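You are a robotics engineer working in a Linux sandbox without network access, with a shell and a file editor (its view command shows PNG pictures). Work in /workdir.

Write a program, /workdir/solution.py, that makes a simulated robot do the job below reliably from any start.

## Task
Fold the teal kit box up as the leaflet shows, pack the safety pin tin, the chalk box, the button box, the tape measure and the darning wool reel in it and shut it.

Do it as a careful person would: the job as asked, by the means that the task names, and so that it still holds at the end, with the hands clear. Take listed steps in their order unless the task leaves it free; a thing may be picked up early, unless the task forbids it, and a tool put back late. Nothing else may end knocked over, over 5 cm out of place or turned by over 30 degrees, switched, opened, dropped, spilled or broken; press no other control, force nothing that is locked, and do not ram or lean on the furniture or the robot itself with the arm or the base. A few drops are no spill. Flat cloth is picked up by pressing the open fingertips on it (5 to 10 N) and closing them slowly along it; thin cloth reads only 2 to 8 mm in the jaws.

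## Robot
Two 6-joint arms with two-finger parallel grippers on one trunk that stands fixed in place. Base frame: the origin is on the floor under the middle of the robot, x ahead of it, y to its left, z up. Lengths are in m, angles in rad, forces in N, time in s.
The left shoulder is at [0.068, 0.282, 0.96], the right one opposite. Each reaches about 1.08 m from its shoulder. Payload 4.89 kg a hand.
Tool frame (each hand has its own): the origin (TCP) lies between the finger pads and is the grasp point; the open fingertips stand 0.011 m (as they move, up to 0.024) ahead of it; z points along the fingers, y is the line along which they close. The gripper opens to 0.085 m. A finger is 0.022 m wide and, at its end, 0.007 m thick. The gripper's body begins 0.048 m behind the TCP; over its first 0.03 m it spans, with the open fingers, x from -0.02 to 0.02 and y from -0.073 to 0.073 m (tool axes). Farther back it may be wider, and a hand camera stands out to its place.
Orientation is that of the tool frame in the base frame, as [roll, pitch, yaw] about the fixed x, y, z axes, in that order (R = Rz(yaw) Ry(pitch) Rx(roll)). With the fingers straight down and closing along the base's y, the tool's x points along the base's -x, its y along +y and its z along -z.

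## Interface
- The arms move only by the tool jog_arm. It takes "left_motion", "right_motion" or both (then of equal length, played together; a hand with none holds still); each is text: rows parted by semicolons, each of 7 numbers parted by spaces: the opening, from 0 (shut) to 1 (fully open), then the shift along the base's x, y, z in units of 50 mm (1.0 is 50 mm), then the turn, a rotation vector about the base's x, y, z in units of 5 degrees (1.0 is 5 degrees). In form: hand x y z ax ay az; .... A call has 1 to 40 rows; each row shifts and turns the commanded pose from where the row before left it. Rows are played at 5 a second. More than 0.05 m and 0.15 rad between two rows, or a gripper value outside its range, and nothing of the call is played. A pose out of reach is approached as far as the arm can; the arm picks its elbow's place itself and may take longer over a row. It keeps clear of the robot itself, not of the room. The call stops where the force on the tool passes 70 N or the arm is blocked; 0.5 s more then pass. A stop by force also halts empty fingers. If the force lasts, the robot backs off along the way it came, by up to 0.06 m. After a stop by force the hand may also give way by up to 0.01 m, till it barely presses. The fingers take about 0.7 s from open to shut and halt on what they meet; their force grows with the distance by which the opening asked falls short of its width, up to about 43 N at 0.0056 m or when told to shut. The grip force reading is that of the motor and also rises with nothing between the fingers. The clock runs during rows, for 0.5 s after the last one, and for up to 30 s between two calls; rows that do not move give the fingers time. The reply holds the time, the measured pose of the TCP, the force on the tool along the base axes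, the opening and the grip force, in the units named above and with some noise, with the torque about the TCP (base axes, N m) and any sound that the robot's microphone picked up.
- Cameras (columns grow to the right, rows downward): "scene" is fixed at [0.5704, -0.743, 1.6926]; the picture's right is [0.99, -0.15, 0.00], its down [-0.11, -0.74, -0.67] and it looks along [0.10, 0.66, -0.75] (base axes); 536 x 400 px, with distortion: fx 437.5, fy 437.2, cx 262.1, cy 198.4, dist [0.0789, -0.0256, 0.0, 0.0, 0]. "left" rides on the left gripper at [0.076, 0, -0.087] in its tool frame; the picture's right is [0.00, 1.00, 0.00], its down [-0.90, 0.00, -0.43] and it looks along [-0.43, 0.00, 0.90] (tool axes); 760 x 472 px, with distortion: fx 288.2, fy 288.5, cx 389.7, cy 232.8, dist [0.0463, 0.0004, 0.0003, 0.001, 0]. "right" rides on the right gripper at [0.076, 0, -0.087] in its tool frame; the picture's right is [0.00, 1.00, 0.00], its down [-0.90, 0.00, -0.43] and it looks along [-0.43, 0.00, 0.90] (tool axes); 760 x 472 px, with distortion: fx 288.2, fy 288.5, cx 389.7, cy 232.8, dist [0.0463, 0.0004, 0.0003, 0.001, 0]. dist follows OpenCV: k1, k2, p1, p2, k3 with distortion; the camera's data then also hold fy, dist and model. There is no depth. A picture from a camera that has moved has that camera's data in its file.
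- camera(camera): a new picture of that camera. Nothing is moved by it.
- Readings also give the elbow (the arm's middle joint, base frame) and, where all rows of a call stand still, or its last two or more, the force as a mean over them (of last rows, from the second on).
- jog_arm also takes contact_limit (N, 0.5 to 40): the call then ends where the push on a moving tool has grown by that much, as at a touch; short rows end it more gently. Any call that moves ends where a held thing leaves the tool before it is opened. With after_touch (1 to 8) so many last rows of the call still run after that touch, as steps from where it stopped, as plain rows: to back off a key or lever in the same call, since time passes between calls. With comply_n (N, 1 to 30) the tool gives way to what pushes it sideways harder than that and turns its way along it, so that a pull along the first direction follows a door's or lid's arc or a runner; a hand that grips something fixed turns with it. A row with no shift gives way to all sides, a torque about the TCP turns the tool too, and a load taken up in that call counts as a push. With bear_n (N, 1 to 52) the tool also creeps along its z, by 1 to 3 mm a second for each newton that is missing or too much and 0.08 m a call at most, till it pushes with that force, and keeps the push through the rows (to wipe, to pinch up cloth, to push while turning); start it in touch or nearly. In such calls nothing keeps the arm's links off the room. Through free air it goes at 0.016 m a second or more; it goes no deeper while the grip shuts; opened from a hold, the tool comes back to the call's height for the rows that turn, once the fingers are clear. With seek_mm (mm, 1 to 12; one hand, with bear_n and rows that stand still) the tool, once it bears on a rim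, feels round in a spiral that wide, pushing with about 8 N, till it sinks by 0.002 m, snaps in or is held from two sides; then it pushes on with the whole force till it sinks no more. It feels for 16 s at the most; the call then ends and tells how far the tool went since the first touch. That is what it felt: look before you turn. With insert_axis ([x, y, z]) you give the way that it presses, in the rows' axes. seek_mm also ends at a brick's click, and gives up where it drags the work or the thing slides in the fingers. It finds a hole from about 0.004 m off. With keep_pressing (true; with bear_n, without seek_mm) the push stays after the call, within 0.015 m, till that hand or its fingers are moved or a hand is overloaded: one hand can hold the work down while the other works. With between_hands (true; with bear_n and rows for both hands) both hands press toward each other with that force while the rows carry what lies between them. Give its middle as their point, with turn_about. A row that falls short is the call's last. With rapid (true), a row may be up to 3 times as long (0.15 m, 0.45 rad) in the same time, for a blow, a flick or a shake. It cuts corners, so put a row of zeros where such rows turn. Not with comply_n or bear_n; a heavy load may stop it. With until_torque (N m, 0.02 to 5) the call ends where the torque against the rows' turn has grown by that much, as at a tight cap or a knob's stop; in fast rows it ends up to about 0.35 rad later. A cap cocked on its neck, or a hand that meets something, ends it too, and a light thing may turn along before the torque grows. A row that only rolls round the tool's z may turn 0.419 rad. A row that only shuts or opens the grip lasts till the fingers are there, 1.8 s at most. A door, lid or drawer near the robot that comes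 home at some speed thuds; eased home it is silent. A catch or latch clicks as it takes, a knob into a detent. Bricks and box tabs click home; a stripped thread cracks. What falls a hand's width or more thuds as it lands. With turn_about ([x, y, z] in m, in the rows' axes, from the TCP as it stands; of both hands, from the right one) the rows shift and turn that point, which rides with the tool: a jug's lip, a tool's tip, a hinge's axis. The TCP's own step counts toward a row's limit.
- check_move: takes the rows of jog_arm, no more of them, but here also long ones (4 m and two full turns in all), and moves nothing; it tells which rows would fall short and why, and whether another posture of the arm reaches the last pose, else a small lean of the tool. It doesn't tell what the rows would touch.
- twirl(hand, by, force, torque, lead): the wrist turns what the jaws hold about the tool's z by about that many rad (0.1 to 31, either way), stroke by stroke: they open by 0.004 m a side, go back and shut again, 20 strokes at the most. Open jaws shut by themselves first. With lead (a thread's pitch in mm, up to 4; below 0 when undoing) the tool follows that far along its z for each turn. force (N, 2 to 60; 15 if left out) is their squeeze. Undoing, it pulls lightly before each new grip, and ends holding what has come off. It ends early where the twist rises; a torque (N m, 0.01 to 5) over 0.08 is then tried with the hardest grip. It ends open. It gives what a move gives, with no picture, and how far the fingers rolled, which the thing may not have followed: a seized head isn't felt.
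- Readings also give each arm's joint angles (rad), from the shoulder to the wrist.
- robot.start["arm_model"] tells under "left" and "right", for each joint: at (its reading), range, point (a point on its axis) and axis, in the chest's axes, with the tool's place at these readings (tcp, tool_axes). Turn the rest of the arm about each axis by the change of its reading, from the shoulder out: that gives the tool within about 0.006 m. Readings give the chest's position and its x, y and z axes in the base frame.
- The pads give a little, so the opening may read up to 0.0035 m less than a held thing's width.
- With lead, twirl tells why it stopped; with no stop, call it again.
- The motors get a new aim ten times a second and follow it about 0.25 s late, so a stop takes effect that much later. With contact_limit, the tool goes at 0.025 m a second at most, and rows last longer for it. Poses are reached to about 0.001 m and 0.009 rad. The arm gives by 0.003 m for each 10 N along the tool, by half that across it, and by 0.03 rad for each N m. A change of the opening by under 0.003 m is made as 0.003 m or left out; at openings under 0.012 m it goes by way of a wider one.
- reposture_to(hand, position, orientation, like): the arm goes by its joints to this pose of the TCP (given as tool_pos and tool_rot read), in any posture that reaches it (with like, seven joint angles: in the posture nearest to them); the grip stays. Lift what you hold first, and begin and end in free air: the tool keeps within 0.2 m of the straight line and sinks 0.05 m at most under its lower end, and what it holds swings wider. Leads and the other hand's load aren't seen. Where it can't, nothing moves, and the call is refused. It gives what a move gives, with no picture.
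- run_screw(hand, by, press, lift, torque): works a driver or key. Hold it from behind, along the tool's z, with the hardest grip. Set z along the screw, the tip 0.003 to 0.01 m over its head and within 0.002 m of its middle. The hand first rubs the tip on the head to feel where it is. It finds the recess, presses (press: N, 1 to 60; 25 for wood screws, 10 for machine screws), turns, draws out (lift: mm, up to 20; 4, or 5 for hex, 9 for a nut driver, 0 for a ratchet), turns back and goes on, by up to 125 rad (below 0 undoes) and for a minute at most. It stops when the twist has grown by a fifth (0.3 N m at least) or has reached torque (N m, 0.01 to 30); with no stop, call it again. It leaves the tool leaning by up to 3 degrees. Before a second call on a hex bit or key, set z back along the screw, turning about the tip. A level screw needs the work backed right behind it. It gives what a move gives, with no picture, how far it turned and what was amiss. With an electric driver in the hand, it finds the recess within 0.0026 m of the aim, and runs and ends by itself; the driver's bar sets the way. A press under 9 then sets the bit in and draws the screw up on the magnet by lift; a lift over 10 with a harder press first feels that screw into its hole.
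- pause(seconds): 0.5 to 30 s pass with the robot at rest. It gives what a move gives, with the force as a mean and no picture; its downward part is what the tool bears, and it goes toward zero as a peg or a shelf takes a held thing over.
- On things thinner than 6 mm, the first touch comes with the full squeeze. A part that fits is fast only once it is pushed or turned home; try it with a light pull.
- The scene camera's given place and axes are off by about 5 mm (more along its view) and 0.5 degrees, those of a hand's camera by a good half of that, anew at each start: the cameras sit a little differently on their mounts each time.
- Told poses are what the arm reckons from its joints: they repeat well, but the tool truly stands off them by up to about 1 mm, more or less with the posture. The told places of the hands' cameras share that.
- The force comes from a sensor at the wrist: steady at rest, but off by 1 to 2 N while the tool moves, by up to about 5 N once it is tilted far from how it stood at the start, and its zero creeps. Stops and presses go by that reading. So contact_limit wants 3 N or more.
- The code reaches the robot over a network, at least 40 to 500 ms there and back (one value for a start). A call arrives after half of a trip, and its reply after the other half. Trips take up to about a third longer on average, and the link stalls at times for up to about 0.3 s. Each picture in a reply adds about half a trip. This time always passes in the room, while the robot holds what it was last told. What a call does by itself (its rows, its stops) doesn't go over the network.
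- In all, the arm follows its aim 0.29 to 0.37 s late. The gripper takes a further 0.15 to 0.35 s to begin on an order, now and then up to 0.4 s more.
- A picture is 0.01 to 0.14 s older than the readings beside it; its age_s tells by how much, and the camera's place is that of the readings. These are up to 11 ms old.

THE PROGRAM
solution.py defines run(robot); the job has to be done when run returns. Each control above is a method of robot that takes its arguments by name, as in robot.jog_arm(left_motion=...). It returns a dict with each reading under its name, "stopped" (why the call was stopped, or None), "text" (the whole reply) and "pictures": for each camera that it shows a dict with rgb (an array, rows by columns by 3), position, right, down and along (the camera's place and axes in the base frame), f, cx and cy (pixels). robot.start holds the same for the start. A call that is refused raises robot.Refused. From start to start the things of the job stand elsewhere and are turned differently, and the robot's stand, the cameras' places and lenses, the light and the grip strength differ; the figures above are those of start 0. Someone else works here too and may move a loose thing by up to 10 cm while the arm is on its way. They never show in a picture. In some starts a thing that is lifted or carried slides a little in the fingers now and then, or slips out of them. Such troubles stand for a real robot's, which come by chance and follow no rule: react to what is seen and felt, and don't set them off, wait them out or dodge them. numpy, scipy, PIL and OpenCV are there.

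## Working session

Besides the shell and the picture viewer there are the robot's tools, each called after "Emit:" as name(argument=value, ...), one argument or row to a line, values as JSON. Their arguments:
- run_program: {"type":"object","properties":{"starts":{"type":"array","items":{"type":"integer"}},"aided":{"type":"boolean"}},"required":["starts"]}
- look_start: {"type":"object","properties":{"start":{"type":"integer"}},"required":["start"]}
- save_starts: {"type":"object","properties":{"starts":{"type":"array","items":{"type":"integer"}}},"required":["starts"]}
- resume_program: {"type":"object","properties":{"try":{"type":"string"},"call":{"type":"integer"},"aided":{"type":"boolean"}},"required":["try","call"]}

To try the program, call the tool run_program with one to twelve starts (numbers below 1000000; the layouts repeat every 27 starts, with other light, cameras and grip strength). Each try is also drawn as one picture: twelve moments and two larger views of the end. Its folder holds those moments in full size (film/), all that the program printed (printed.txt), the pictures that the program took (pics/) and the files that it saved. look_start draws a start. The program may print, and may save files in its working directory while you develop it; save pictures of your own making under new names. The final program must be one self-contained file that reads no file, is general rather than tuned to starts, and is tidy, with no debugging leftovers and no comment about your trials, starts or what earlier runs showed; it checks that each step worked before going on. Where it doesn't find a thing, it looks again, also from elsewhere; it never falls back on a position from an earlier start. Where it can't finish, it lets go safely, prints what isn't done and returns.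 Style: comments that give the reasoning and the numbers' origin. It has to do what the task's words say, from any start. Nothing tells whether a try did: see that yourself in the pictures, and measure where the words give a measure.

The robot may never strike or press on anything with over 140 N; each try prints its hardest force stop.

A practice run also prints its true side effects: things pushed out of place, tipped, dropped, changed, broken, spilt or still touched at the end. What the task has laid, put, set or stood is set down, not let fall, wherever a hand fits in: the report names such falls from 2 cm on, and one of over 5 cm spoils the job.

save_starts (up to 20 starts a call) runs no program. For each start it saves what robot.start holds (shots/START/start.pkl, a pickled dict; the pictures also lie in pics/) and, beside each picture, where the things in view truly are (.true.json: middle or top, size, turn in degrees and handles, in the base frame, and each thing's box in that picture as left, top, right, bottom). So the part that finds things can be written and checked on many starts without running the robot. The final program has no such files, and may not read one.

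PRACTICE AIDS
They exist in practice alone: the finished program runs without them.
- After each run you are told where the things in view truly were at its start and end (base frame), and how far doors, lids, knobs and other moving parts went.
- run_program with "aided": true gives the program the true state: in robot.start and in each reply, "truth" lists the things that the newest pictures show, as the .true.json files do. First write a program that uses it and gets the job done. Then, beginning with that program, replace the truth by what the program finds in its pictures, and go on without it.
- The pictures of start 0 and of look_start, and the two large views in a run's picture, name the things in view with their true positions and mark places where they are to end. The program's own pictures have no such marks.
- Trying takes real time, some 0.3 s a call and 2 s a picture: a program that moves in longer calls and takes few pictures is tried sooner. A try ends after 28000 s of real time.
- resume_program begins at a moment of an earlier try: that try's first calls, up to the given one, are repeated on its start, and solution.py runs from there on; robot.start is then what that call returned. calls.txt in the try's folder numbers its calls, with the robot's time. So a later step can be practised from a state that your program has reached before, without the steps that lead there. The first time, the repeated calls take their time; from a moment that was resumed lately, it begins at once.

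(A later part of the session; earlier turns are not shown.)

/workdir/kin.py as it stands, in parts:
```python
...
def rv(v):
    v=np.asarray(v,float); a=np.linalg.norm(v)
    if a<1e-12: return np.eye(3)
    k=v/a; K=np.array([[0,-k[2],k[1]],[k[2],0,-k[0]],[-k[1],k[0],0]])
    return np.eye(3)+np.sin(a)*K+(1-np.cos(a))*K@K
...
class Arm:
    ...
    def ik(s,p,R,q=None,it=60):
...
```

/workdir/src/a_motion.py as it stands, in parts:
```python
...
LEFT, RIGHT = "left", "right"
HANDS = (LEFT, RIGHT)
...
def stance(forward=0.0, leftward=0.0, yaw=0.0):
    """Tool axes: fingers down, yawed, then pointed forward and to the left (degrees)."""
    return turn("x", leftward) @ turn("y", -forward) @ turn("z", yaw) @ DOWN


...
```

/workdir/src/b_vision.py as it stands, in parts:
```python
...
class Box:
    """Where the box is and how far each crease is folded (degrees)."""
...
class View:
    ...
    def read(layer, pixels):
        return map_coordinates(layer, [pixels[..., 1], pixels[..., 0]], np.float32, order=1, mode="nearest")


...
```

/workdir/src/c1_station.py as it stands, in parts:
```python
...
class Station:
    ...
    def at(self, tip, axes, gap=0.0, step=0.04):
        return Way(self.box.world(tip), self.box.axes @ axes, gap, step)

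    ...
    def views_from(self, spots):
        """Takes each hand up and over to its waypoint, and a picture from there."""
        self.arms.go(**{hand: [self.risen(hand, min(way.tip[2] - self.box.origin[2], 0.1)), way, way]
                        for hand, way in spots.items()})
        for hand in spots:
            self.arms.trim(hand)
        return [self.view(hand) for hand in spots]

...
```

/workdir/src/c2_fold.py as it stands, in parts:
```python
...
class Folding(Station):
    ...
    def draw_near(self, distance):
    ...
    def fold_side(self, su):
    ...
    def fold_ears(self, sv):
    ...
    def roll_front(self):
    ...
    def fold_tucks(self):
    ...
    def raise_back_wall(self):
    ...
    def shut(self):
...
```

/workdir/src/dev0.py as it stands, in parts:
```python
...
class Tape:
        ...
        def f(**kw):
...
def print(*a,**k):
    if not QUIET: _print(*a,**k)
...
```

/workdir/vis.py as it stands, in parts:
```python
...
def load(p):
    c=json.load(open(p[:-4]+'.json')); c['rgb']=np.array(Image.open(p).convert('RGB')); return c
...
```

```bash
cd /workdir && cat > dry.py <<'E'
import sys,pickle,glob,traceback
import kin
src=''.join(open(f).read() for f in sorted(glob.glob('/workdir/src/[a-c]*_*.py')))
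exec(src)
class Fake:
    Refused=KeyError
    def __init__(s,n):
        s.start=pickle.load(open(f'/workdir/shots/{n}/start.pkl','rb')); s.st=dict(s.start); s.t=0
        s.arm={h:kin.Arm(h,s.start) for h in HANDS}; s.q={h:s.arm[h].q0.copy() for h in HANDS}
        s.p={h:np.array(s.start[h+'_tool_pos']) for h in HANDS}; s.R={h:Rotation.from_euler('xyz',s.start[h+'_tool_rot']).as_matrix() for h in HANDS}
        s.worst={}
    def jog_arm(s,**k):
        fn=[f.name for f in traceback.extract_stack() if f.filename=='<string>' and f.name not in('go','move','shift','views_from','look')]
        for h in HANDS:
            if h+'_motion' not in k: continue
            rows=np.array([[float(x) for x in r.split()] for r in k[h+'_motion'].split(';')]); assert len(rows)<=40
            for r in rows:
                assert np.linalg.norm(r[1:4])<=1.0 and np.linalg.norm(r[4:])*np.radians(5)<=.15
                s.p[h]=s.p[h]+r[1:4]*.05; s.R[h]=kin.rv(np.radians(r[4:]*5))@s.R[h]
                q,e=s.arm[h].ik(s.p[h],s.R[h],s.q[h],25); s.q[h]=q
                key=(fn[-1] if fn else '?',h[0]); w=s.worst.get(key,(0,9)); s.worst[key]=(max(w[0],e),min(w[1],q[2]))
            s.st[h+'_tool_pos']=s.p[h].copy(); s.st[h+'_tool_rot']=Rotation.from_matrix(s.R[h]).as_euler('xyz'); s.st[h+'_width']=rows[-1,0]*.085+.002*(rows[-1,0]>.3)
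        s.t+=.7+.2*len(rows); return dict(s.st,stopped=None,text='heard: click, click',time=s.t)
    def pause(s,seconds): s.t+=seconds+.2; return dict(s.st,text='')
    def camera(s,camera): s.t+=.5; return {'pictures':s.start['pictures']}
    def check_move(s,**k): return {'text':''}
class Dry(Folding):
    def place_box(s,*a,**k): return True
    def view(s,c): return None
if __name__=='__main__':
  import json
  for n in map(int,sys.argv[1:]):
    r=Fake(n); j=Dry(r)
    T=[t for c in ('scene','left','right') for t in json.load(open(f'/workdir/shots/{n}/pics/000_{c}.true.json'))['things'] if t['name']=='teal kit box'][0]
    j.box=Box([*T['centre'][:2],.909],0)
    for yaw in (80,-80,0): j.views_from({LEFT: j.at((-0.01, 0.12, 0.16), stance(yaw=yaw)),RIGHT: j.at((-0.01, -0.18 - abs(yaw) / 1200, 0.16), stance(yaw=-yaw))})
    j.draw_near(.045); j.fold_side(1); j.fold_side(-1); j.fold_ears(-1); j.fold_ears(1); j.roll_front(); j.fold_tucks(); j.raise_back_wall(); j.shut()
    print(n,'t %.0f'%r.t,' '.join('%s.%s e%.0f q%.2f'%(*k,e*1000,q) for k,(e,q) in r.worst.items() if e>.001 or q<.55))
E
python3 dry.py 0 1 2 22 15
```

```text
0 t 297 
1 t 297 raise_panel.l e0 q0.36 lift_edge.l e0 q0.54
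2 t 297 
22 t 297 ?.r e0 q0.47 draw_near.r e0 q0.43 raise_panel.l e0 q0.11 raise_panel.r e0 q0.50 lift_edge.l e0 q0.42 bend.l e0 q0.47 fold_side.l e0 q0.46 fold_ears.r e0 q0.51 fold_ear.r e0 q0.19
15 t 297 
```

```bash
cd /workdir && ls && wc -l src/*.py && cat mk.sh && cat src/a_motion.py
```

```text
__pycache__
dry.py
kin.py
lg.py
lib0.py
lib1.py
mk.sh
pics
runs
shots
solution.py
src
start0
t_rng.py
v
vis.py
  194 src/a_motion.py
  450 src/b_vision.py
  120 src/c1_station.py
  287 src/c2_fold.py
   14 src/dev.py
   55 src/dev0.py
 1120 total
#!/bin/bash
# usage: mk.sh [devfile]
cd /workdir
if [ -n "$1" ]; then cat src/[a-c]*_*.py src/dev0.py "$1" > solution.py; else cat src/[a-d]*_*.py > solution.py; fi
python3 -m py_compile solution.py
import re

import numpy as np
import cv2
from scipy.ndimage import map_coordinates, maximum_filter1d
from scipy.optimize import least_squares
from scipy.spatial.transform import Rotation

LEFT, RIGHT = "left", "right"
HANDS = (LEFT, RIGHT)
SCENE = "scene"

# ---------------------------------------------------------------- the gripper
FULL_GAP = 0.085      # widest opening
PAD_HALF = 0.011      # half a pad's width (tool x)
PAD_THICK = 0.0065    # a pad's thickness (tool y)
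PAD_SOLE = 0.004      # flat part of a pad's end; its back edge is bevelled
STIFFNESS = 2400.0    # N/m by which the arm gives when it is aimed into a thing
DOWN = np.diag([-1.0, 1.0, -1.0])   # fingers down, camera on the robot's side


class Failed(Exception):
    """A step that could not be done."""


class Slipped(Failed):
    """A carried thing has left the fingers."""


def vec(*values):
    return np.array(values, float)


def grid(*steps):
    """All combinations of the steps along each axis, one to a row."""
    return np.stack(np.meshgrid(*steps, indexing="ij"), -1).reshape(-1, len(steps))


def turn(axis, degrees):
    return Rotation.from_euler(axis, degrees, degrees=True).as_matrix()


def stance(forward=0.0, leftward=0.0, yaw=0.0):
    """Tool axes: fingers down, yawed, then pointed forward and to the left (degrees)."""
    return turn("x", leftward) @ turn("y", -forward) @ turn("z", yaw) @ DOWN


def tip_ahead(gap):
    """How far the fingertips stand ahead of the TCP: they ride on links 57 mm long."""
    return 0.023 - 0.0571 + np.sqrt(0.0571 ** 2 - (gap / 2 - 0.0063) ** 2) + 0.0003


class Way:
    """A waypoint: the middle between the fingertips, the tool's axes, the jaws' gap, and
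    the longest step (m per row of 0.2 s) on the way there."""

    def __init__(self, tip, axes, gap=0.0, step=0.04):
        self.tip, self.axes, self.gap, self.step = np.array(tip, float), axes, gap, step

    @property
    def tcp(self):
        return self.tip - self.axes[:, 2] * tip_ahead(self.gap)

    def moved(self, shift=(0, 0, 0), gap=None, step=0.04):
        return Way(self.tip + shift, self.axes, self.gap if gap is None else gap, step)

    def blocks(self):
        """The hand as blocks (middle, half sizes), in tool axes from the fingertips."""
        jaw = self.gap / 2
        spans = [((-0.057, -0.042, -0.2), (0.042, 0.042, -0.065)),      # body
                 ((0.04, -0.03, -0.135), (0.1, 0.03, -0.082))]          # camera
        for wide, inner, outer, root, end in ((PAD_HALF, jaw, jaw + PAD_THICK, 0.038, 0),
                                              (0.008, jaw, jaw + 0.0124, 0.038, 0.0065),
                                              (0.0145, jaw, jaw + 0.022, 0.046, 0.036),
                                              (0.02, jaw, jaw + 0.031, 0.06, 0.046),
                                              (0.02, 0, max(jaw + 0.031, 0.06), 0.095, 0.06)):
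            spans += [((-wide, inner, -root), (wide, outer, -end)), ((-wide, -outer, -root), (wide, -inner, -end))]
        return [(np.add(low, high) / 2, np.subtract(high, low) / 2) for low, high in spans]


class Arms:
    """Moves both hands through waypoints and keeps track of the commanded poses."""

    def __init__(self, robot):
        self.robot = robot
        self.state = robot.start if "left_tool_pos" in robot.start else robot.pause(seconds=0.5)
        self.offset = {hand: np.zeros(3) for hand in HANDS}     # from the told to the true place
        self.aim = {hand: self.measured(hand, self.width(hand)) for hand in HANDS}
        self.clicks = 0

    def width(self, hand):
        return min(self.state[hand + "_width"], FULL_GAP)

    def force(self, hand):
        return np.array(self.state[hand + "_contact_force"])

    def measured(self, hand, gap=None):
        gap = self.aim[hand].gap if gap is None else gap
        axes = Rotation.from_euler("xyz", self.state[hand + "_tool_rot"]).as_matrix()
        return Way(self.state[hand + "_tool_pos"] + self.offset[hand] + axes[:, 2] * tip_ahead(gap), axes, gap)

    def set_offset(self, hand, offset):
        self.aim[hand] = self.aim[hand].moved(offset - self.offset[hand])
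        self.offset[hand] = offset

    def trim(self, hand):
        """A hand in free air should stand where it is aimed. Half of the difference is
        taken over; the rest may be the joints' friction, which changes from move to move."""
        aim, now = self.aim[hand], self.measured(hand)
        spin = Rotation.from_matrix(now.axes @ aim.axes.T).as_rotvec()
        self.aim[hand] = Way((aim.tip + now.tip) / 2, Rotation.from_rotvec(spin / 2).as_matrix() @ aim.axes, aim.gap)

    def _steps(self, hand, ways):
        """The waypoints cut into steps that one row may take (0.05 m, 0.15 rad)."""
        last, steps = self.aim[hand], []
        for way in ways:
            spin = Rotation.from_matrix(way.axes @ last.axes.T).as_rotvec()
            count = int(np.ceil(max(np.linalg.norm(way.tip - last.tip) / way.step,
                                    np.linalg.norm(way.tcp - last.tcp) / 0.045,
                                    abs(way.gap - last.gap) / way.step / 2,
                                    np.linalg.norm(spin) / 0.14, 1) - 1e-6))
            for part in np.arange(1, count + 1) / count:
                steps.append(Way(last.tip + part * (way.tip - last.tip),
                                 Rotation.from_rotvec(part * spin).as_matrix() @ last.axes,
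                                 last.gap + part * (way.gap - last.gap), way.step))
            last = way
        return steps

    def _rows(self, hand, steps):
        last, rows = self.aim[hand], []
        for way in steps:
            spin = Rotation.from_matrix(way.axes @ last.axes.T).as_rotvec(degrees=True)
            row = [np.clip(way.gap / FULL_GAP, 0, 1), *((way.tcp - last.tcp) / 0.05), *(spin / 5)]
            rows.append(" ".join("%.5f" % value for value in row))
            last = way
        return ";".join(rows)

    def _hear(self, reply):
        self.state = reply
        self.clicks += sum(line.count("click") for line in reply["text"].splitlines() if line.startswith("heard"))

    def go(self, left=None, right=None, carrying=False, **options):
        """Plays lists of waypoints. Returns whether a contact_limit ended the move.

        A stop makes both hands forget their aims. The robot also stops when card that
        lay between the fingers springs away; unless something is being carried, the move
        is then taken up again, and a hand that was holding the work down presses again."""
        todo = {hand: ways for hand, ways in ((LEFT, left), (RIGHT, right)) if ways}
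        upsets = 0
        while todo:
            plans = {hand: self._steps(hand, ways) for hand, ways in todo.items()}
            length = max(len(steps) for steps in plans.values())
            for steps in plans.values():
                steps += [steps[-1]] * (length - len(steps))
            self._hear(self.robot.jog_arm(
                **{hand + "_motion": self._rows(hand, steps[:40]) for hand, steps in plans.items()}, **options))
            stopped = self.state["stopped"]
            if stopped:
                row = re.search(r"row (\d+)", stopped)
                row = min(int(row.group(1)) if row else length, length, 40)
                todo = {hand: plans[hand][row - 1:] if hand in plans else [self.aim[hand]] for hand in HANDS}
                self.aim = {hand: self.measured(hand, todo[hand][0].gap) for hand in HANDS}
                if "as much as was asked" in stopped:
                    return True
                if "held thing" not in stopped or upsets > 5:
                    raise Failed(stopped)
                if carrying:
                    raise Slipped(stopped)
                upsets += 1
                continue
            self.aim.update({hand: steps[:40][-1] for hand, steps in plans.items()})
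            todo = {hand: steps[40:] for hand, steps in plans.items() if length > 40}
            for hand, steps in plans.items():
                # Rows go on from where one fell short, so the end is aimed at once more.
                if hand + " hand out of reach" in self.state["text"]:
                    self.aim[hand] = self.measured(hand)
                    if not upsets:
                        todo.setdefault(hand, steps[-1:])
                    upsets += 1
        return False

    def move(self, hand, *ways, **options):
        return self.go(**{hand: list(ways)}, **options)

    def shift(self, hand, shift, step=0.04, gap=None, **options):
        return self.move(hand, self.aim[hand].moved(shift, gap, step), **options)

    def wait(self, seconds):
        self._hear(self.robot.pause(seconds=seconds))

    def reaches(self, hand, way):
        """Whether the hand can stand at this waypoint."""
        text = self.robot.check_move(**{hand + "_motion": self._rows(hand, [way])})["text"]
        return "short by" not in text
```

```bash
cd /workdir && cat src/c1_station.py src/dev0.py src/dev.py
```

```text
# ---------------------------------------------------------------- looking and aiming
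LOOK = {LEFT: vec(-0.02, 0.14, 0.13), RIGHT: vec(-0.02, -0.17, 0.13)}


class Station:
    """What is known of the box and the cameras, and waypoints in the box's axes."""

    def __init__(self, robot):
        self.robot = robot
        self.arms = Arms(robot)
        self.errors = {camera: np.zeros(9) for camera in (*HANDS, SCENE)}
        self.box = None

    def at(self, tip, axes, gap=0.0, step=0.04):
        return Way(self.box.world(tip), self.box.axes @ axes, gap, step)

    def over(self, u, v, w, axes, step=0.04):
        """Shut fingers, with their lowest point at height w."""
        sole = PAD_HALF * abs(axes[2, 0]) + PAD_SOLE * abs(axes[2, 1])
        return self.at((u, v, w + sole), axes, 0.0, step)

    def aside(self, way, shift, gap=None, step=0.04):
        return way.moved(self.box.axes @ shift, gap, step)

    def risen(self, hand, height):
        """The hand's waypoint straight above where it is, no lower than that height."""
        aim = self.arms.aim[hand]
        return aim.moved(max(0, self.box.origin[2] + height - aim.tip[2]) * W)

    def view(self, camera):
        view = View(camera, self.robot.camera(camera=camera)["pictures"][camera], self.errors[camera])
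        for hand in HANDS:
            way = self.arms.measured(hand, self.arms.width(hand))
            for middle, half in way.blocks()[2 * (hand == camera):]:
                view.hide(way.tip + (middle + half * grid(*[(-1, 0, 1)] * 3)) @ way.axes.T)
        return view

    def views_from(self, spots):
        """Takes each hand up and over to its waypoint, and a picture from there."""
        self.arms.go(**{hand: [self.risen(hand, min(way.tip[2] - self.box.origin[2], 0.1)), way, way]
                        for hand, way in spots.items()})
        for hand in spots:
            self.arms.trim(hand)
        return [self.view(hand) for hand in spots]

    def survey(self):
        """Finds the blank, feels its height, and learns from it how the hand cameras sit."""
        for _ in range(4):
            self.box = find_blank([self.view(camera) for camera in (SCENE, *HANDS)])
            if not self.box:
                # From higher up and farther apart the hands see more, and hide less.
                self.arms.go(self.arms.aim[LEFT].moved((0.02, 0.06, 0.04), 0),
                             self.arms.aim[RIGHT].moved((0.02, -0.06, 0.04), 0))
            elif self.calibrate(self.feel_blank()):
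                return
        raise Failed("the blank was not found")

    def feel_blank(self):
        """Puts both hands down on the blank and returns the height that each tells for the board."""
        def both(height, step):
            return [[self.over(-0.03, v, height, stance(), step)] for v in (0.1, -0.2)]

        self.arms.go(*both(0.04, 0.04))
        if not self.arms.go(*both(-0.03, 0.005), contact_limit=4):
            raise Failed("nothing was felt where the blank is seen")
        self.arms.go(*both(min(self.box.local(self.arms.aim[hand].tip)[2] for hand in HANDS) - 0.004, 0.004))
        return {hand: self.arms.measured(hand).tip[2] - self.arms.offset[hand][2] - CARD for hand in HANDS}

    def calibrate(self, heights):
        """A wrong camera place turns with the hand while the blank stays, so pictures at
        three turns of the wrist tell the two apart. Returns whether they all agree."""
        guess = self.box = Box((*self.box.origin[:2], np.mean(list(heights.values()))), self.box.yaw)
        views = []
        for yaw in (80, -80, 0):
            views += self.views_from({LEFT: self.at((-0.01, 0.12, 0.16), stance(yaw=yaw)),
                                      RIGHT: self.at((-0.01, -0.18 - abs(yaw) / 1200, 0.16), stance(yaw=-yaw))})

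        def build(changes):
            for hand, error in zip(HANDS, changes[3:].reshape(2, 8)):
                self.errors[hand] = np.r_[error, guess.origin[2] - heights[hand]]
            for view in views:
                view.correct(self.errors[view.camera])
            return Box(guess.origin + (*changes[:2], 0), guess.yaw + changes[2])

        # Usual errors: 0.3 degrees and 3 mm for a camera on its mount, 0.7 mm for a hand.
        spreads = vec(0.01, 0.01, 3, *([0.006] * 3 + [0.003] * 3 + [0.0007] * 2) * 2)
        self.box = build(fit_edges(views, build, spreads, (16, 8, 4, 2)))
        for hand in HANDS:
            self.arms.set_offset(hand, self.errors[hand][6:])
        return all(self.agrees([view], self.box) for view in views)

    @staticmethod
    def agrees(views, box):
        seen, wanted = agreement(views, box)
        return seen > max(25, 0.5 * wanted)

    def place_box(self, views, scans=None, loose=()):
        """Brings the model up to date with the pictures. `scans` lists the creases that may
        have changed much, with the angles to try. Returns whether the model fits."""
        scans = scans or {}
        for far_off in (False, True):
            box = seek_box(views, self.box)[0] if far_off else self.box
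            box = fit_box(views, box, reaches=(12, 6))
            for name, angles in scans.items():
                box = scan_crease(views, box, name, angles)
            box = fit_box(views, box, list({**scans, **dict.fromkeys(loose)}), (6, 3, 2))
            if self.agrees(views, box):
                self.box = box
                return True
        return False

    def look(self, scans=None, loose=(), spots=LOOK):
        """Lets go of the box and looks at it; if it isn't made out, again from higher up."""
        for higher in (0, 0.05):
            views = self.views_from({hand: self.at(spot + higher * (W - U), stance()) for hand, spot in spots.items()})
            if self.place_box(views, scans, loose):
                return
        raise Failed("the box was not made out")

# ---- dev helpers
np.set_printoptions(precision=4,suppress=True,linewidth=160)
SHORT={'far side':'left side','near side':'right side','ridge':'wall top','flap':'lid flap','far wing':'left lid wing','near wing':'right lid wing'}
def tname(n): return 'teal kit box '+SHORT.get(n,n.replace('far','left').replace('near','right'))
def show(job,h,tag=''):
    a=job.arms; m=a.measured(h)
    print(tag,h[0],'t%.0f'%a.state['time'],np.round(job.box.local(m.tip)*1000,1),'e',np.round((m.tip-a.aim[h].tip)*1000,1),'F',a.force(h),'w',a.width(h))
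def recent(robot,n=3):
    th={}
    for nm,k,r in [e for e in robot.log[-n:] if e[0]=='camera']:
        for t in r.get('truth',[]): th[t['name']]=t
    return th
def compare(job,tag,names=None):
    th=recent(job.robot); b=th.get('teal kit box'); B=job.box
    s='c%d t%.0f %s (%.0f,%.0f,%.1f)'%(job.robot.i,job.arms.state['time'],tag,*B.origin[:2]*1000,B.yaw)
    if b: s+=' err(%.1f,%.1f,%.1f)'%(*((B.origin-b['centre'])[:2]*1000),(B.yaw-b['yaw'])%360-180)
    for n in names or []: s+=' %s %.0f/%s'%(''.join(w[0] for w in n.split()),B.angles[n],'%.0f'%th[tname(n)]['now'] if tname(n) in th else '?')
    print(s)
DEV=True
import pickle, os
class Tape:
    """Records calls; replays the first n calls of an earlier try."""
    def __init__(s,robot,run=None,n=0):
        s.r=robot; s.Refused=robot.Refused; s.n=n; s.i=0
        if run:
            s.log=pickle.load(open('/workdir/runs/%s/log.pkl'%run,'rb'))[:n+1]
        else: s.log=[('start',{},robot.start)]
        s.start=s.log[0][2]
        global QUIET; QUIET=n>0
    def __getattr__(s,name):
        def f(**kw):
            global QUIET
            s.i+=1
            if s.i<=s.n:
                nm,k,rep=s.log[s.i]
                if nm!=name or k!=kw: _print('REPLAY MISMATCH at',s.i,nm,name)
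                if s.i==s.n: QUIET=False
                return rep
            rep=getattr(s.r,name)(**kw); s.log.append((name,kw,rep)); return rep
        return f
    def mark(s,tag): print('== call',s.i,tag)
    def save(s): pickle.dump(s.log,open('log.pkl','wb'))
QUIET=False
_print=print
def print(*a,**k):
    if not QUIET: _print(*a,**k)
def run(robot):
    res=()
    for r,n in RESUME:
        if abs(pickle.load(open('/workdir/runs/%s/log.pkl'%r,'rb'))[n][2].get('time',-1)-robot.start.get('time',-5))<0.3: res=(r,n)
    if RESUME and not res: res=RESUME[0]; _print('NO RESUME MATCH',robot.start.get('time'))
    t=Tape(robot,*res)
    try: dev(t)
    finally: t.mark('end'); t.save()
RESUME=[]
class Dev(Folding):
    def place_box(self,views,scans=None,loose=()):
        ok=super().place_box(views,scans,loose)
        compare(self,'%d/%d'%agreement(views,self.box)+('' if ok else ' NOFIT'),list({**(scans or {}),**dict.fromkeys(loose)})); return ok
def dev(robot):
    j=Dev(robot); a=j.arms
    j.survey(); compare(j,'survey z%.4f'%j.box.origin[2])
    print(robot.check_move(left_motion='0 10 0 0 0 0 0')['text'][:300],'|',robot.check_move(left_motion='0 1 0 0 0 0 0')['text'][:200])
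    j.draw_near(0.045)
    j.fold_side(1); j.fold_side(-1); j.fold_ears(-1); j.fold_ears(1)
    j.roll_front(); print('clicks',a.clicks)
    j.fold_tucks(); j.raise_back_wall(); robot.mark('open')
    j.shut()
```

```bash
cd /workdir && cat src/c2_fold.py
```

```text
# ---------------------------------------------------------------- folding
SET_TIME = 3.0
FINGER_END = np.array([(0, 0), (0.004, 0), (0.0065, 0.0025), (0.0124, 0.0065)])
WALLS = ("far side", "near side")


def swing(out, degrees):
    """Direction of a panel that lay flat along `out`, and its inward normal."""
    c, s = np.cos(np.radians(degrees)), np.sin(np.radians(degrees))
    return c * out + s * W, -s * out + c * W


class Folding(Station):
    def pad(self, point, axes, toward, gap, step=0.04):
        """The lower rim of the gripping face of the finger on the `toward` side at a point."""
        across = axes[:, 1] * np.sign(axes[:, 1] @ toward)
        return self.at(point - across * gap / 2 + PAD_HALF * abs(axes[2, 0]) * W, axes, gap, step)

    def touch(self, point, push, axes, step=0.012):
        """Shut fingers that just touch a face at a point; `push` points into the face."""
        corners = [sign * back * axes[:, 1] - up * axes[:, 2]
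                   for back, up in FINGER_END for sign in (1, -1)]
        corner = max(corners, key=lambda corner: corner @ push)
        edge = PAD_HALF * np.sign(np.round(axes[:, 0] @ push, 3)) * axes[:, 0]
        return self.at(point - corner * (abs(axes[:, 1] @ push) > 1e-3) - edge, axes, 0.0, step)

    def hold(self, u, v, axes, force):
        return [self.over(u, v, 0.09, axes), self.over(u, v, 0.012, axes),
                self.over(u, v, CARD - force / STIFFNESS, axes, step=0.007)]

    def lift_edge(self, hand, hinge, out, length, axes, push, angle):
        arms = self.arms
        edge, floor = hinge + length * out, -0.001 * W
        arms.move(hand, self.pad(edge + 0.007 * out + 0.012 * W, axes, out, FULL_GAP),
                  self.pad(edge + 0.007 * out + floor, axes, out, FULL_GAP, 0.007))
        zero = arms.force(hand)
        depth = 0.004
        for _ in range(3):
            arms.move(hand, self.pad(edge - depth * out + floor, axes, out, FULL_GAP, 0.004))
            felt = (arms.force(hand) - zero) @ (self.box.axes @ out)
            if felt > 0.8 * push:
                break
            depth += min((push - felt) / 3000, 0.004)
        ways = []
        for degrees in np.arange(5, angle + 1, 5):
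            along, inward = swing(out, degrees)
            ways.append(self.pad(hinge + (length - depth) * along + CARD / 2 * (W - inward) + floor,
                                 axes, out, FULL_GAP, 0.006))
        arms.move(hand, *ways)

    def bend(self, hand, hinge, out, length, axes, first, last):
        arms, under = self.arms, 0.011
        lean = (axes[:, 2] @ out) / axes[2, 2]

        def way(degrees, step=0.007):
            along, inward = swing(out, degrees)
            face = hinge + CARD / 2 * (W - inward)
            if degrees < 90:
                point = face + (length - 0.003) * along - under * (W + lean * out)
                point[2] = max(point[2], 0.001)
            else:
                point = face + (length - under) * along
            return self.pad(point, axes, out, np.interp(degrees, (60, 120), (FULL_GAP, 0.04)), step)

        start = self.aside(way(first), 0.012 * out, step=0.015)
        arms.move(hand, arms.aim[hand].moved((start.tip - arms.aim[hand].tip) * (1, 1, 0), step=0.012), start,
                  *[way(d) for d in np.linspace(first, last, int((last - first) / 8) + 1)])
        arms.shift(hand, way(last).tip - arms.measured(hand).tip, step=0.004)
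        arms.wait(SET_TIME)
        back = [way(d, 0.016) for d in np.linspace(last, 90, 5)[1:]]
        arms.move(hand, *back, self.aside(back[-1], 0.02 * out + 0.01 * W, step=0.015),
                  self.aside(back[-1], 0.02 * out + 0.05 * W))

    def raise_panel(self, hand, name, hinge, length, axes, push, last, holding):
        out, angle = PANELS[name].out, self.box.angles[name]
        above = self.pad(hinge + (length + 0.007) * out + 0.07 * W, axes, out, FULL_GAP)
        self.arms.go(**{hand: [above.moved(0.02 * W), above], RIGHT if hand == LEFT else LEFT: holding})
        if angle < 15:
            self.lift_edge(hand, hinge, out, length, axes, push, 40)
        self.bend(hand, hinge, out, length, axes, np.clip(angle - 4, 17, 70), last)

    def draw_near(self, distance):
        axes = stance(15)
        down, pull = {}, {}
        for hand, (u, v) in {LEFT: (0.083, 0.172), RIGHT: (LID_HALF + TUCK, -0.225)}.items():
            start, end = u + PAD_HALF + 0.007, u + PAD_HALF - distance
            down[hand] = [self.over(start, v, 0.03, axes), self.over(start, v, -0.001, axes, 0.01)]
            pull[hand] = [self.over(start, v, 0.0005, axes), self.over(end, v, 0.0005, axes, 0.008),
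                          self.over(end, v, 0.0005, axes), self.over(end + 0.01, v, 0.04, axes)]
        self.arms.go(**down)
        self.arms.go(**pull)
        self.box = Box(self.box.world(-distance * U), self.box.yaw)
        self.look()

    def fold_side(self, su):
        hand, sv = (LEFT, 1) if su > 0 else (RIGHT, -1)
        name = SIDES[su] + " side"
        self.raise_panel(hand, name, vec(su * HALF, sv * 0.04, 0), SIDE,
                         turn("x", -10 * sv) @ stance(-4 * su, 0, -90 * sv), 14, 154,
                         self.hold(0, -0.05 * sv, stance(0, 30 * sv), 42))
        self.box = self.box.folded({name: 85, ear_name(su, 1): -15, ear_name(su, -1): -15})
        self.look({name: range(0, 100, 3), **{ear_name(su, end): range(-45, 15, 4) for end in (1, -1)}})

    def fold_ears(self, sv):
        arms = self.arms
        hand, other = (LEFT, RIGHT) if sv > 0 else (RIGHT, LEFT)
        axes = stance(0, -25 * sv, -90 * sv)
        arms.go(**{other: self.hold(0, -0.04 * sv, stance(0, 25 * sv), 20),
                   hand: [self.at((0, 0.13 * sv, 0.11), axes)]})
        for su in (sv, -sv):
            if self.box.angles[ear_name(su, sv)] < 70:
                self.fold_ear(hand, su, sv, axes)
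        self.box = self.box.folded({ear_name(su, sv): 85 for su in SIDES})
        self.look({ear_name(su, sv): range(-40, 115, 4) for su in SIDES}, WALLS)

    def fold_ear(self, hand, su, sv, axes):
        out, on = su * U, sv * V
        corner = vec(su * HALF, sv * EAR_HINGE, 0.012)

        def way(outside, beyond, gap, up=0.0, step=0.012):
            return self.at(corner + (outside - gap / 2) * out + beyond * on + up * W, axes, gap, step)

        wide, tight = 0.054, 0.028
        self.arms.move(hand, way(0.042, 0.036, 0, 0.065, 0.04), way(0.042, 0.036, 0, 0, 0.02),
                       way(0.008, 0.036, 0), way(-0.006, 0.027, 0), way(-0.012, 0.017, 0),
                       way(0.012, 0.017, wide, step=0.03), way(0.012, 0.017, wide),
                       way(0.010, -0.002, wide, 0.003, 0.008), way(0.004, -0.012, 0.044, 0.006, 0.006),
                       way(0.003, -0.026, 0.040, 0.006, 0.006), way(0.003, -0.026, tight, 0.006, 0.003))
        self.arms.wait(SET_TIME)
        loose = tight + 0.008
        self.arms.move(hand, way(0.006, -0.026, loose, 0.006), way(0.004, -0.026, loose, 0.006),
                       way(0.004, -0.026, loose, 0.075, 0.015))

    def curl_inner_wall(self):
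        axes, hinge, length = stance(0, -4), vec(0, HALF + WALL + RIDGE / 2, 0), INNER + RIDGE / 2
        above = self.pad(hinge + (length + 0.007) * V + 0.04 * W, axes, V, FULL_GAP)
        self.arms.go([above.moved(0.06 * W), above], self.hold(0, -0.03, stance(0, 20), 30))
        self.lift_edge(LEFT, hinge, V, length, axes, 12, 70)
        self.arms.move(LEFT, self.aside(self.arms.aim[LEFT], 0.04 * V, step=0.012),
                       self.aside(self.arms.aim[LEFT], 0.045 * V + 0.03 * W, gap=0))

    def roll_way(self, wall, ridge, inner, lean, reach=0.036, gap=None, clear=0.0, step=0.008):
        crease = vec(0.04, HALF, CARD / 2) + 0.053 * swing(V, wall)[0] + 0.008 * swing(V, wall + ridge)[0]
        along, inward = swing(V, wall + ridge + inner)
        axes = stance(0, -lean)
        back, up = -axes[:, 1], -axes[:, 2]
        corners = FINGER_END[:, :1] * back + FINGER_END[:, 1:] * up
        rim = crease + reach * along - CARD / 2 * inward - corners[np.argmax(corners @ inward)]
        overhang = (0.051 - reach) * max(0, np.sin(np.radians(90 - lean - wall - ridge - inner)))
        rim += (overhang + clear) * V
        if gap is None:
            gap = (HALF + CARD / 2 - rim[1]) / np.cos(np.radians(lean))
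        return self.at(rim - back * gap / 2, axes, gap, step)

    def roll_front(self):
        arms, way = self.arms, self.roll_way
        self.curl_inner_wall()
        start = way(0, 6, 20, 25, gap=0, clear=0.008, step=0.015)
        arms.move(LEFT, self.aside(start, vec(0, 0.005, 0.05)), start,
                  way(0, 15, 30, 25, gap=0), way(20, 20, 35, 25, gap=0), way(35, 18, 35, 25, gap=0.013),
                  way(50, 18, 35, 25, gap=0.025), way(70, 18, 40, 25, 0.03, gap=0.03),
                  way(88, 18, 55, 25, 0.025), way(90, 25, 70, 25, 0.024))
        arms.move(LEFT, way(90, 35, 90, 25, 0.024), way(90, 50, 100, 20, 0.026), way(90, 55, 108, 10, 0.032),
                  way(90, 55, 116, 0, 0.036), self.at((0.04, 0.08125, 0.02), stance(), 0.0125, 0.004))
        arms.move(LEFT, self.at((0.04, 0.0825, 0.02), stance(), 0.009, 0.004))
        axes = stance(40, 20)

        def poke(height, step=0.04):
            return self.at(vec(-0.06, 0.0795, height) - PAD_HALF * np.sign(-axes[2, 0]) * axes[:, 0], axes, 0, step)

        arms.move(RIGHT, self.over(0, -0.03, 0.1, stance(0, 20), 0.03), self.over(-0.05, 0.03, 0.1, axes),
                  poke(0.075), poke(0.062, 0.006))
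        arms.clicks = 0
        for height in (0.03, 0.026, 0.022):
            arms.move(RIGHT, poke(height, 0.003))
            arms.wait(2)
            if arms.clicks >= 2:
                break
        arms.move(RIGHT, poke(0.075, 0.01), self.over(-0.05, 0, 0.1, axes))
        arms.move(LEFT, self.at((0.04, 0.082, 0.02), stance(), 0.04, 0.01))
        self.box = self.box.folded({"front wall": 90, "ridge": 90, "inner wall": 90,
                                    **{ear_name(su, 1): 90 for su in SIDES}})
        self.look({"front wall": range(0, 100, 5), "ridge": range(0, 100, 10), "inner wall": range(0, 130, 10)},
                  WALLS)

    def fold_tuck(self, name):
        out = PANELS[name].out
        if name == "flap":
            hinge, axes, last = vec(0, -HALF - WALL - LID, 0), stance(0, 4), 105
        else:
            hinge, last = vec(out[0] * LID_HALF, -0.255, 0), 150
            axes = turn("x", 10) @ stance(-4 * out[0], 0, 90)
        self.raise_panel(RIGHT, name, hinge, TUCK, axes, 16, last, self.holding_lid())

    def holding_lid(self):
        press = self.hold(0, -0.18, stance(0, -30), 45)
        return press[-1:] if np.linalg.norm(self.arms.aim[LEFT].tip - press[-1].tip) < 0.03 else press

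    def fold_tucks(self):
        tucks = {"flap": 60, "far wing": 87, "near wing": 87}
        self.arms.move(RIGHT, self.at((-0.02, -0.3, 0.13), stance()))
        for name, wanted in tucks.items():
            if self.box.angles[name] < wanted - 12:
                self.fold_tuck(name)
        self.box = self.box.folded(tucks)
        self.arms.go([self.risen(LEFT, 0.12), self.at(LOOK[LEFT], stance())], [self.risen(RIGHT, 0.12)])
        self.look({name: range(0, 110, 4) for name in tucks})

    def lid_way(self, wall, lid, reach, gap=0.0, step=0.012):
        along, inward = swing(-V, wall + lid)
        crease = vec(0, -HALF, CARD / 2) + WALL * swing(-V, wall)[0]
        point = crease + reach * along - CARD / 2 * inward
        lean = np.degrees(np.arccos(max((point[1] + HALF + CARD / 2) / FULL_GAP, 0.5)))
        axes = stance(0, lean)
        corners = FINGER_END[:, :1] * axes[:, 1] - FINGER_END[:, 1:] * axes[:, 2]
        rim = point - corners[np.argmax(corners @ inward)]
        return self.at(rim - axes[:, 1] * gap / 2, axes, gap, step)

    def lift_lid(self):
        arms = self.arms
        hinge = vec(0, -HALF, CARD / 2)

        def way(degrees, gap, back=0.0, step=0.025):
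            spin, axes = turn("x", -degrees), stance(0, 35, 90)
            tip = vec(-LID_HALF, -0.235, 0.016) - back * axes[:, 2]
            return self.at(hinge + spin @ (tip - hinge), spin @ axes, gap, step)

        arms.go(self.hold(0, -0.02, stance(0, -20), 15), [way(0, 0.04, 0.09, 0.04), way(0, 0.03)])
        arms.move(RIGHT, way(0, 0.0, step=0.04))
        arms.move(RIGHT, *[way(d, 0.0) for d in range(5, 61, 5)])
        arms.move(RIGHT, *[way(d, 0.0) for d in range(55, 29, -5)], way(30, 0.03, step=0.04),
                  way(30, 0.03), way(30, 0.03), way(30, 0.03, 0.07))

    def raise_back_wall(self):
        arms = self.arms
        self.lift_lid()
        start = self.lid_way(10, 0, 0.15)
        behind = self.aside(start, -0.04 * V)
        arms.move(RIGHT, behind.moved(0.1 * W), behind, start,
                  *[self.lid_way(d, 5, 0.148, step=0.025) for d in range(15, 66, 10)],
                  self.lid_way(78, 5, 0.08, step=0.02), self.lid_way(91, 10, 0.04))
        arms.wait(SET_TIME)
        arms.move(RIGHT, *[self.lid_way(d, 0, r, step=0.025) for d, r in ((75, 0.1), (60, 0.15), (30, 0.15))],
                  self.aside(self.lid_way(30, 0, 0.15), -0.1 * V))
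        self.box = self.box.folded({"back wall": 38, **{ear_name(su, -1): 90 for su in SIDES}})
        self.look_at_lid()

    def look_at_lid(self):
        self.look({"back wall": range(0, 100, 3), "lid": range(-10, 100, 4)}, ["flap"],
                  {LEFT: vec(-0.02, 0.04, 0.2), RIGHT: vec(-0.04, -0.4, 0.2)})

    def shut(self):
        arms = self.arms
        brace = self.touch(vec(0, HALF + CARD / 2, 0.045), -V, stance(0, -50, -90), 0.008)
        start = self.lid_way(28, 0, 0.15, FULL_GAP, 0.04)
        arms.go([self.aside(brace, vec(0, 0.03, 0.07)), self.aside(brace, 0.01 * V), brace],
                [self.aside(start, vec(0, -0.08, 0.06)), self.aside(start, -0.06 * V), start])
        arms.move(RIGHT, *[self.lid_way(d, 5, 0.148, FULL_GAP, 0.025) for d in range(35, 66, 10)],
                  self.lid_way(78, 5, 0.09, FULL_GAP, 0.02),
                  *[self.lid_way(91, d, r, FULL_GAP) for d, r in ((10, .07), (28, .062), (45, .06), (60, .062))])
        axes = stance(0, -12, -90)

        def horn(rim, step=0.008):
            return self.touch(rim, -V, axes, step)

        def at_tip(lid, flap, depth, clear=0.0, step=0.008):
            along, inward = swing(-V, 90 + lid + flap)
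            tip = (vec(0, -HALF, CARD / 2 + WALL) + LID * swing(-V, 90 + lid)[0]
                   + TUCK * along - CARD / 2 * inward)
            return horn(tip + depth * axes[:, 2] + clear * V, step)

        arms.move(LEFT, self.aside(brace, vec(0, 0.03, 0.01), step=0.02), at_tip(61, 55, 0.012, 0.02, 0.04),
                  at_tip(61, 55, 0.012), at_tip(61, 70, 0.016), at_tip(61, 85, 0.02), at_tip(61, 100, 0.023))
        arms.go([horn(vec(0, 0.069, 0.063), 0.002), horn(vec(0, 0.073, 0.062), 0.002)],
                [self.lid_way(90, 70, 0.066, FULL_GAP, 0.004), self.lid_way(90, 79, 0.07, FULL_GAP, 0.004)])
        flat = stance(0, 0, -90)
        arms.move(LEFT, horn(vec(0, 0.09, 0.065)), horn(vec(0, 0.09, 0.11), 0.03), self.over(0, 0.073, 0.105, flat),
                  self.over(0, 0.073, 0.057 - 12 / STIFFNESS, flat, 0.008))
        arms.wait(SET_TIME)
        arms.go([self.over(0, 0.073, 0.08, flat, 0.008), self.over(0, 0.16, 0.18, flat)],
                [self.aside(arms.aim[RIGHT], vec(0, -0.02, 0.02), step=0.008),
                 self.aside(arms.aim[RIGHT], vec(0, -0.1, 0.15))])
        self.box = self.box.folded({"back wall": 88, "lid": 92, "flap": 88})
        self.look({"back wall": range(30, 95, 4), "lid": range(0, 96, 4)},
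                  spots={LEFT: vec(-0.03, 0.18, 0.15), RIGHT: vec(-0.03, -0.2, 0.15)})
```

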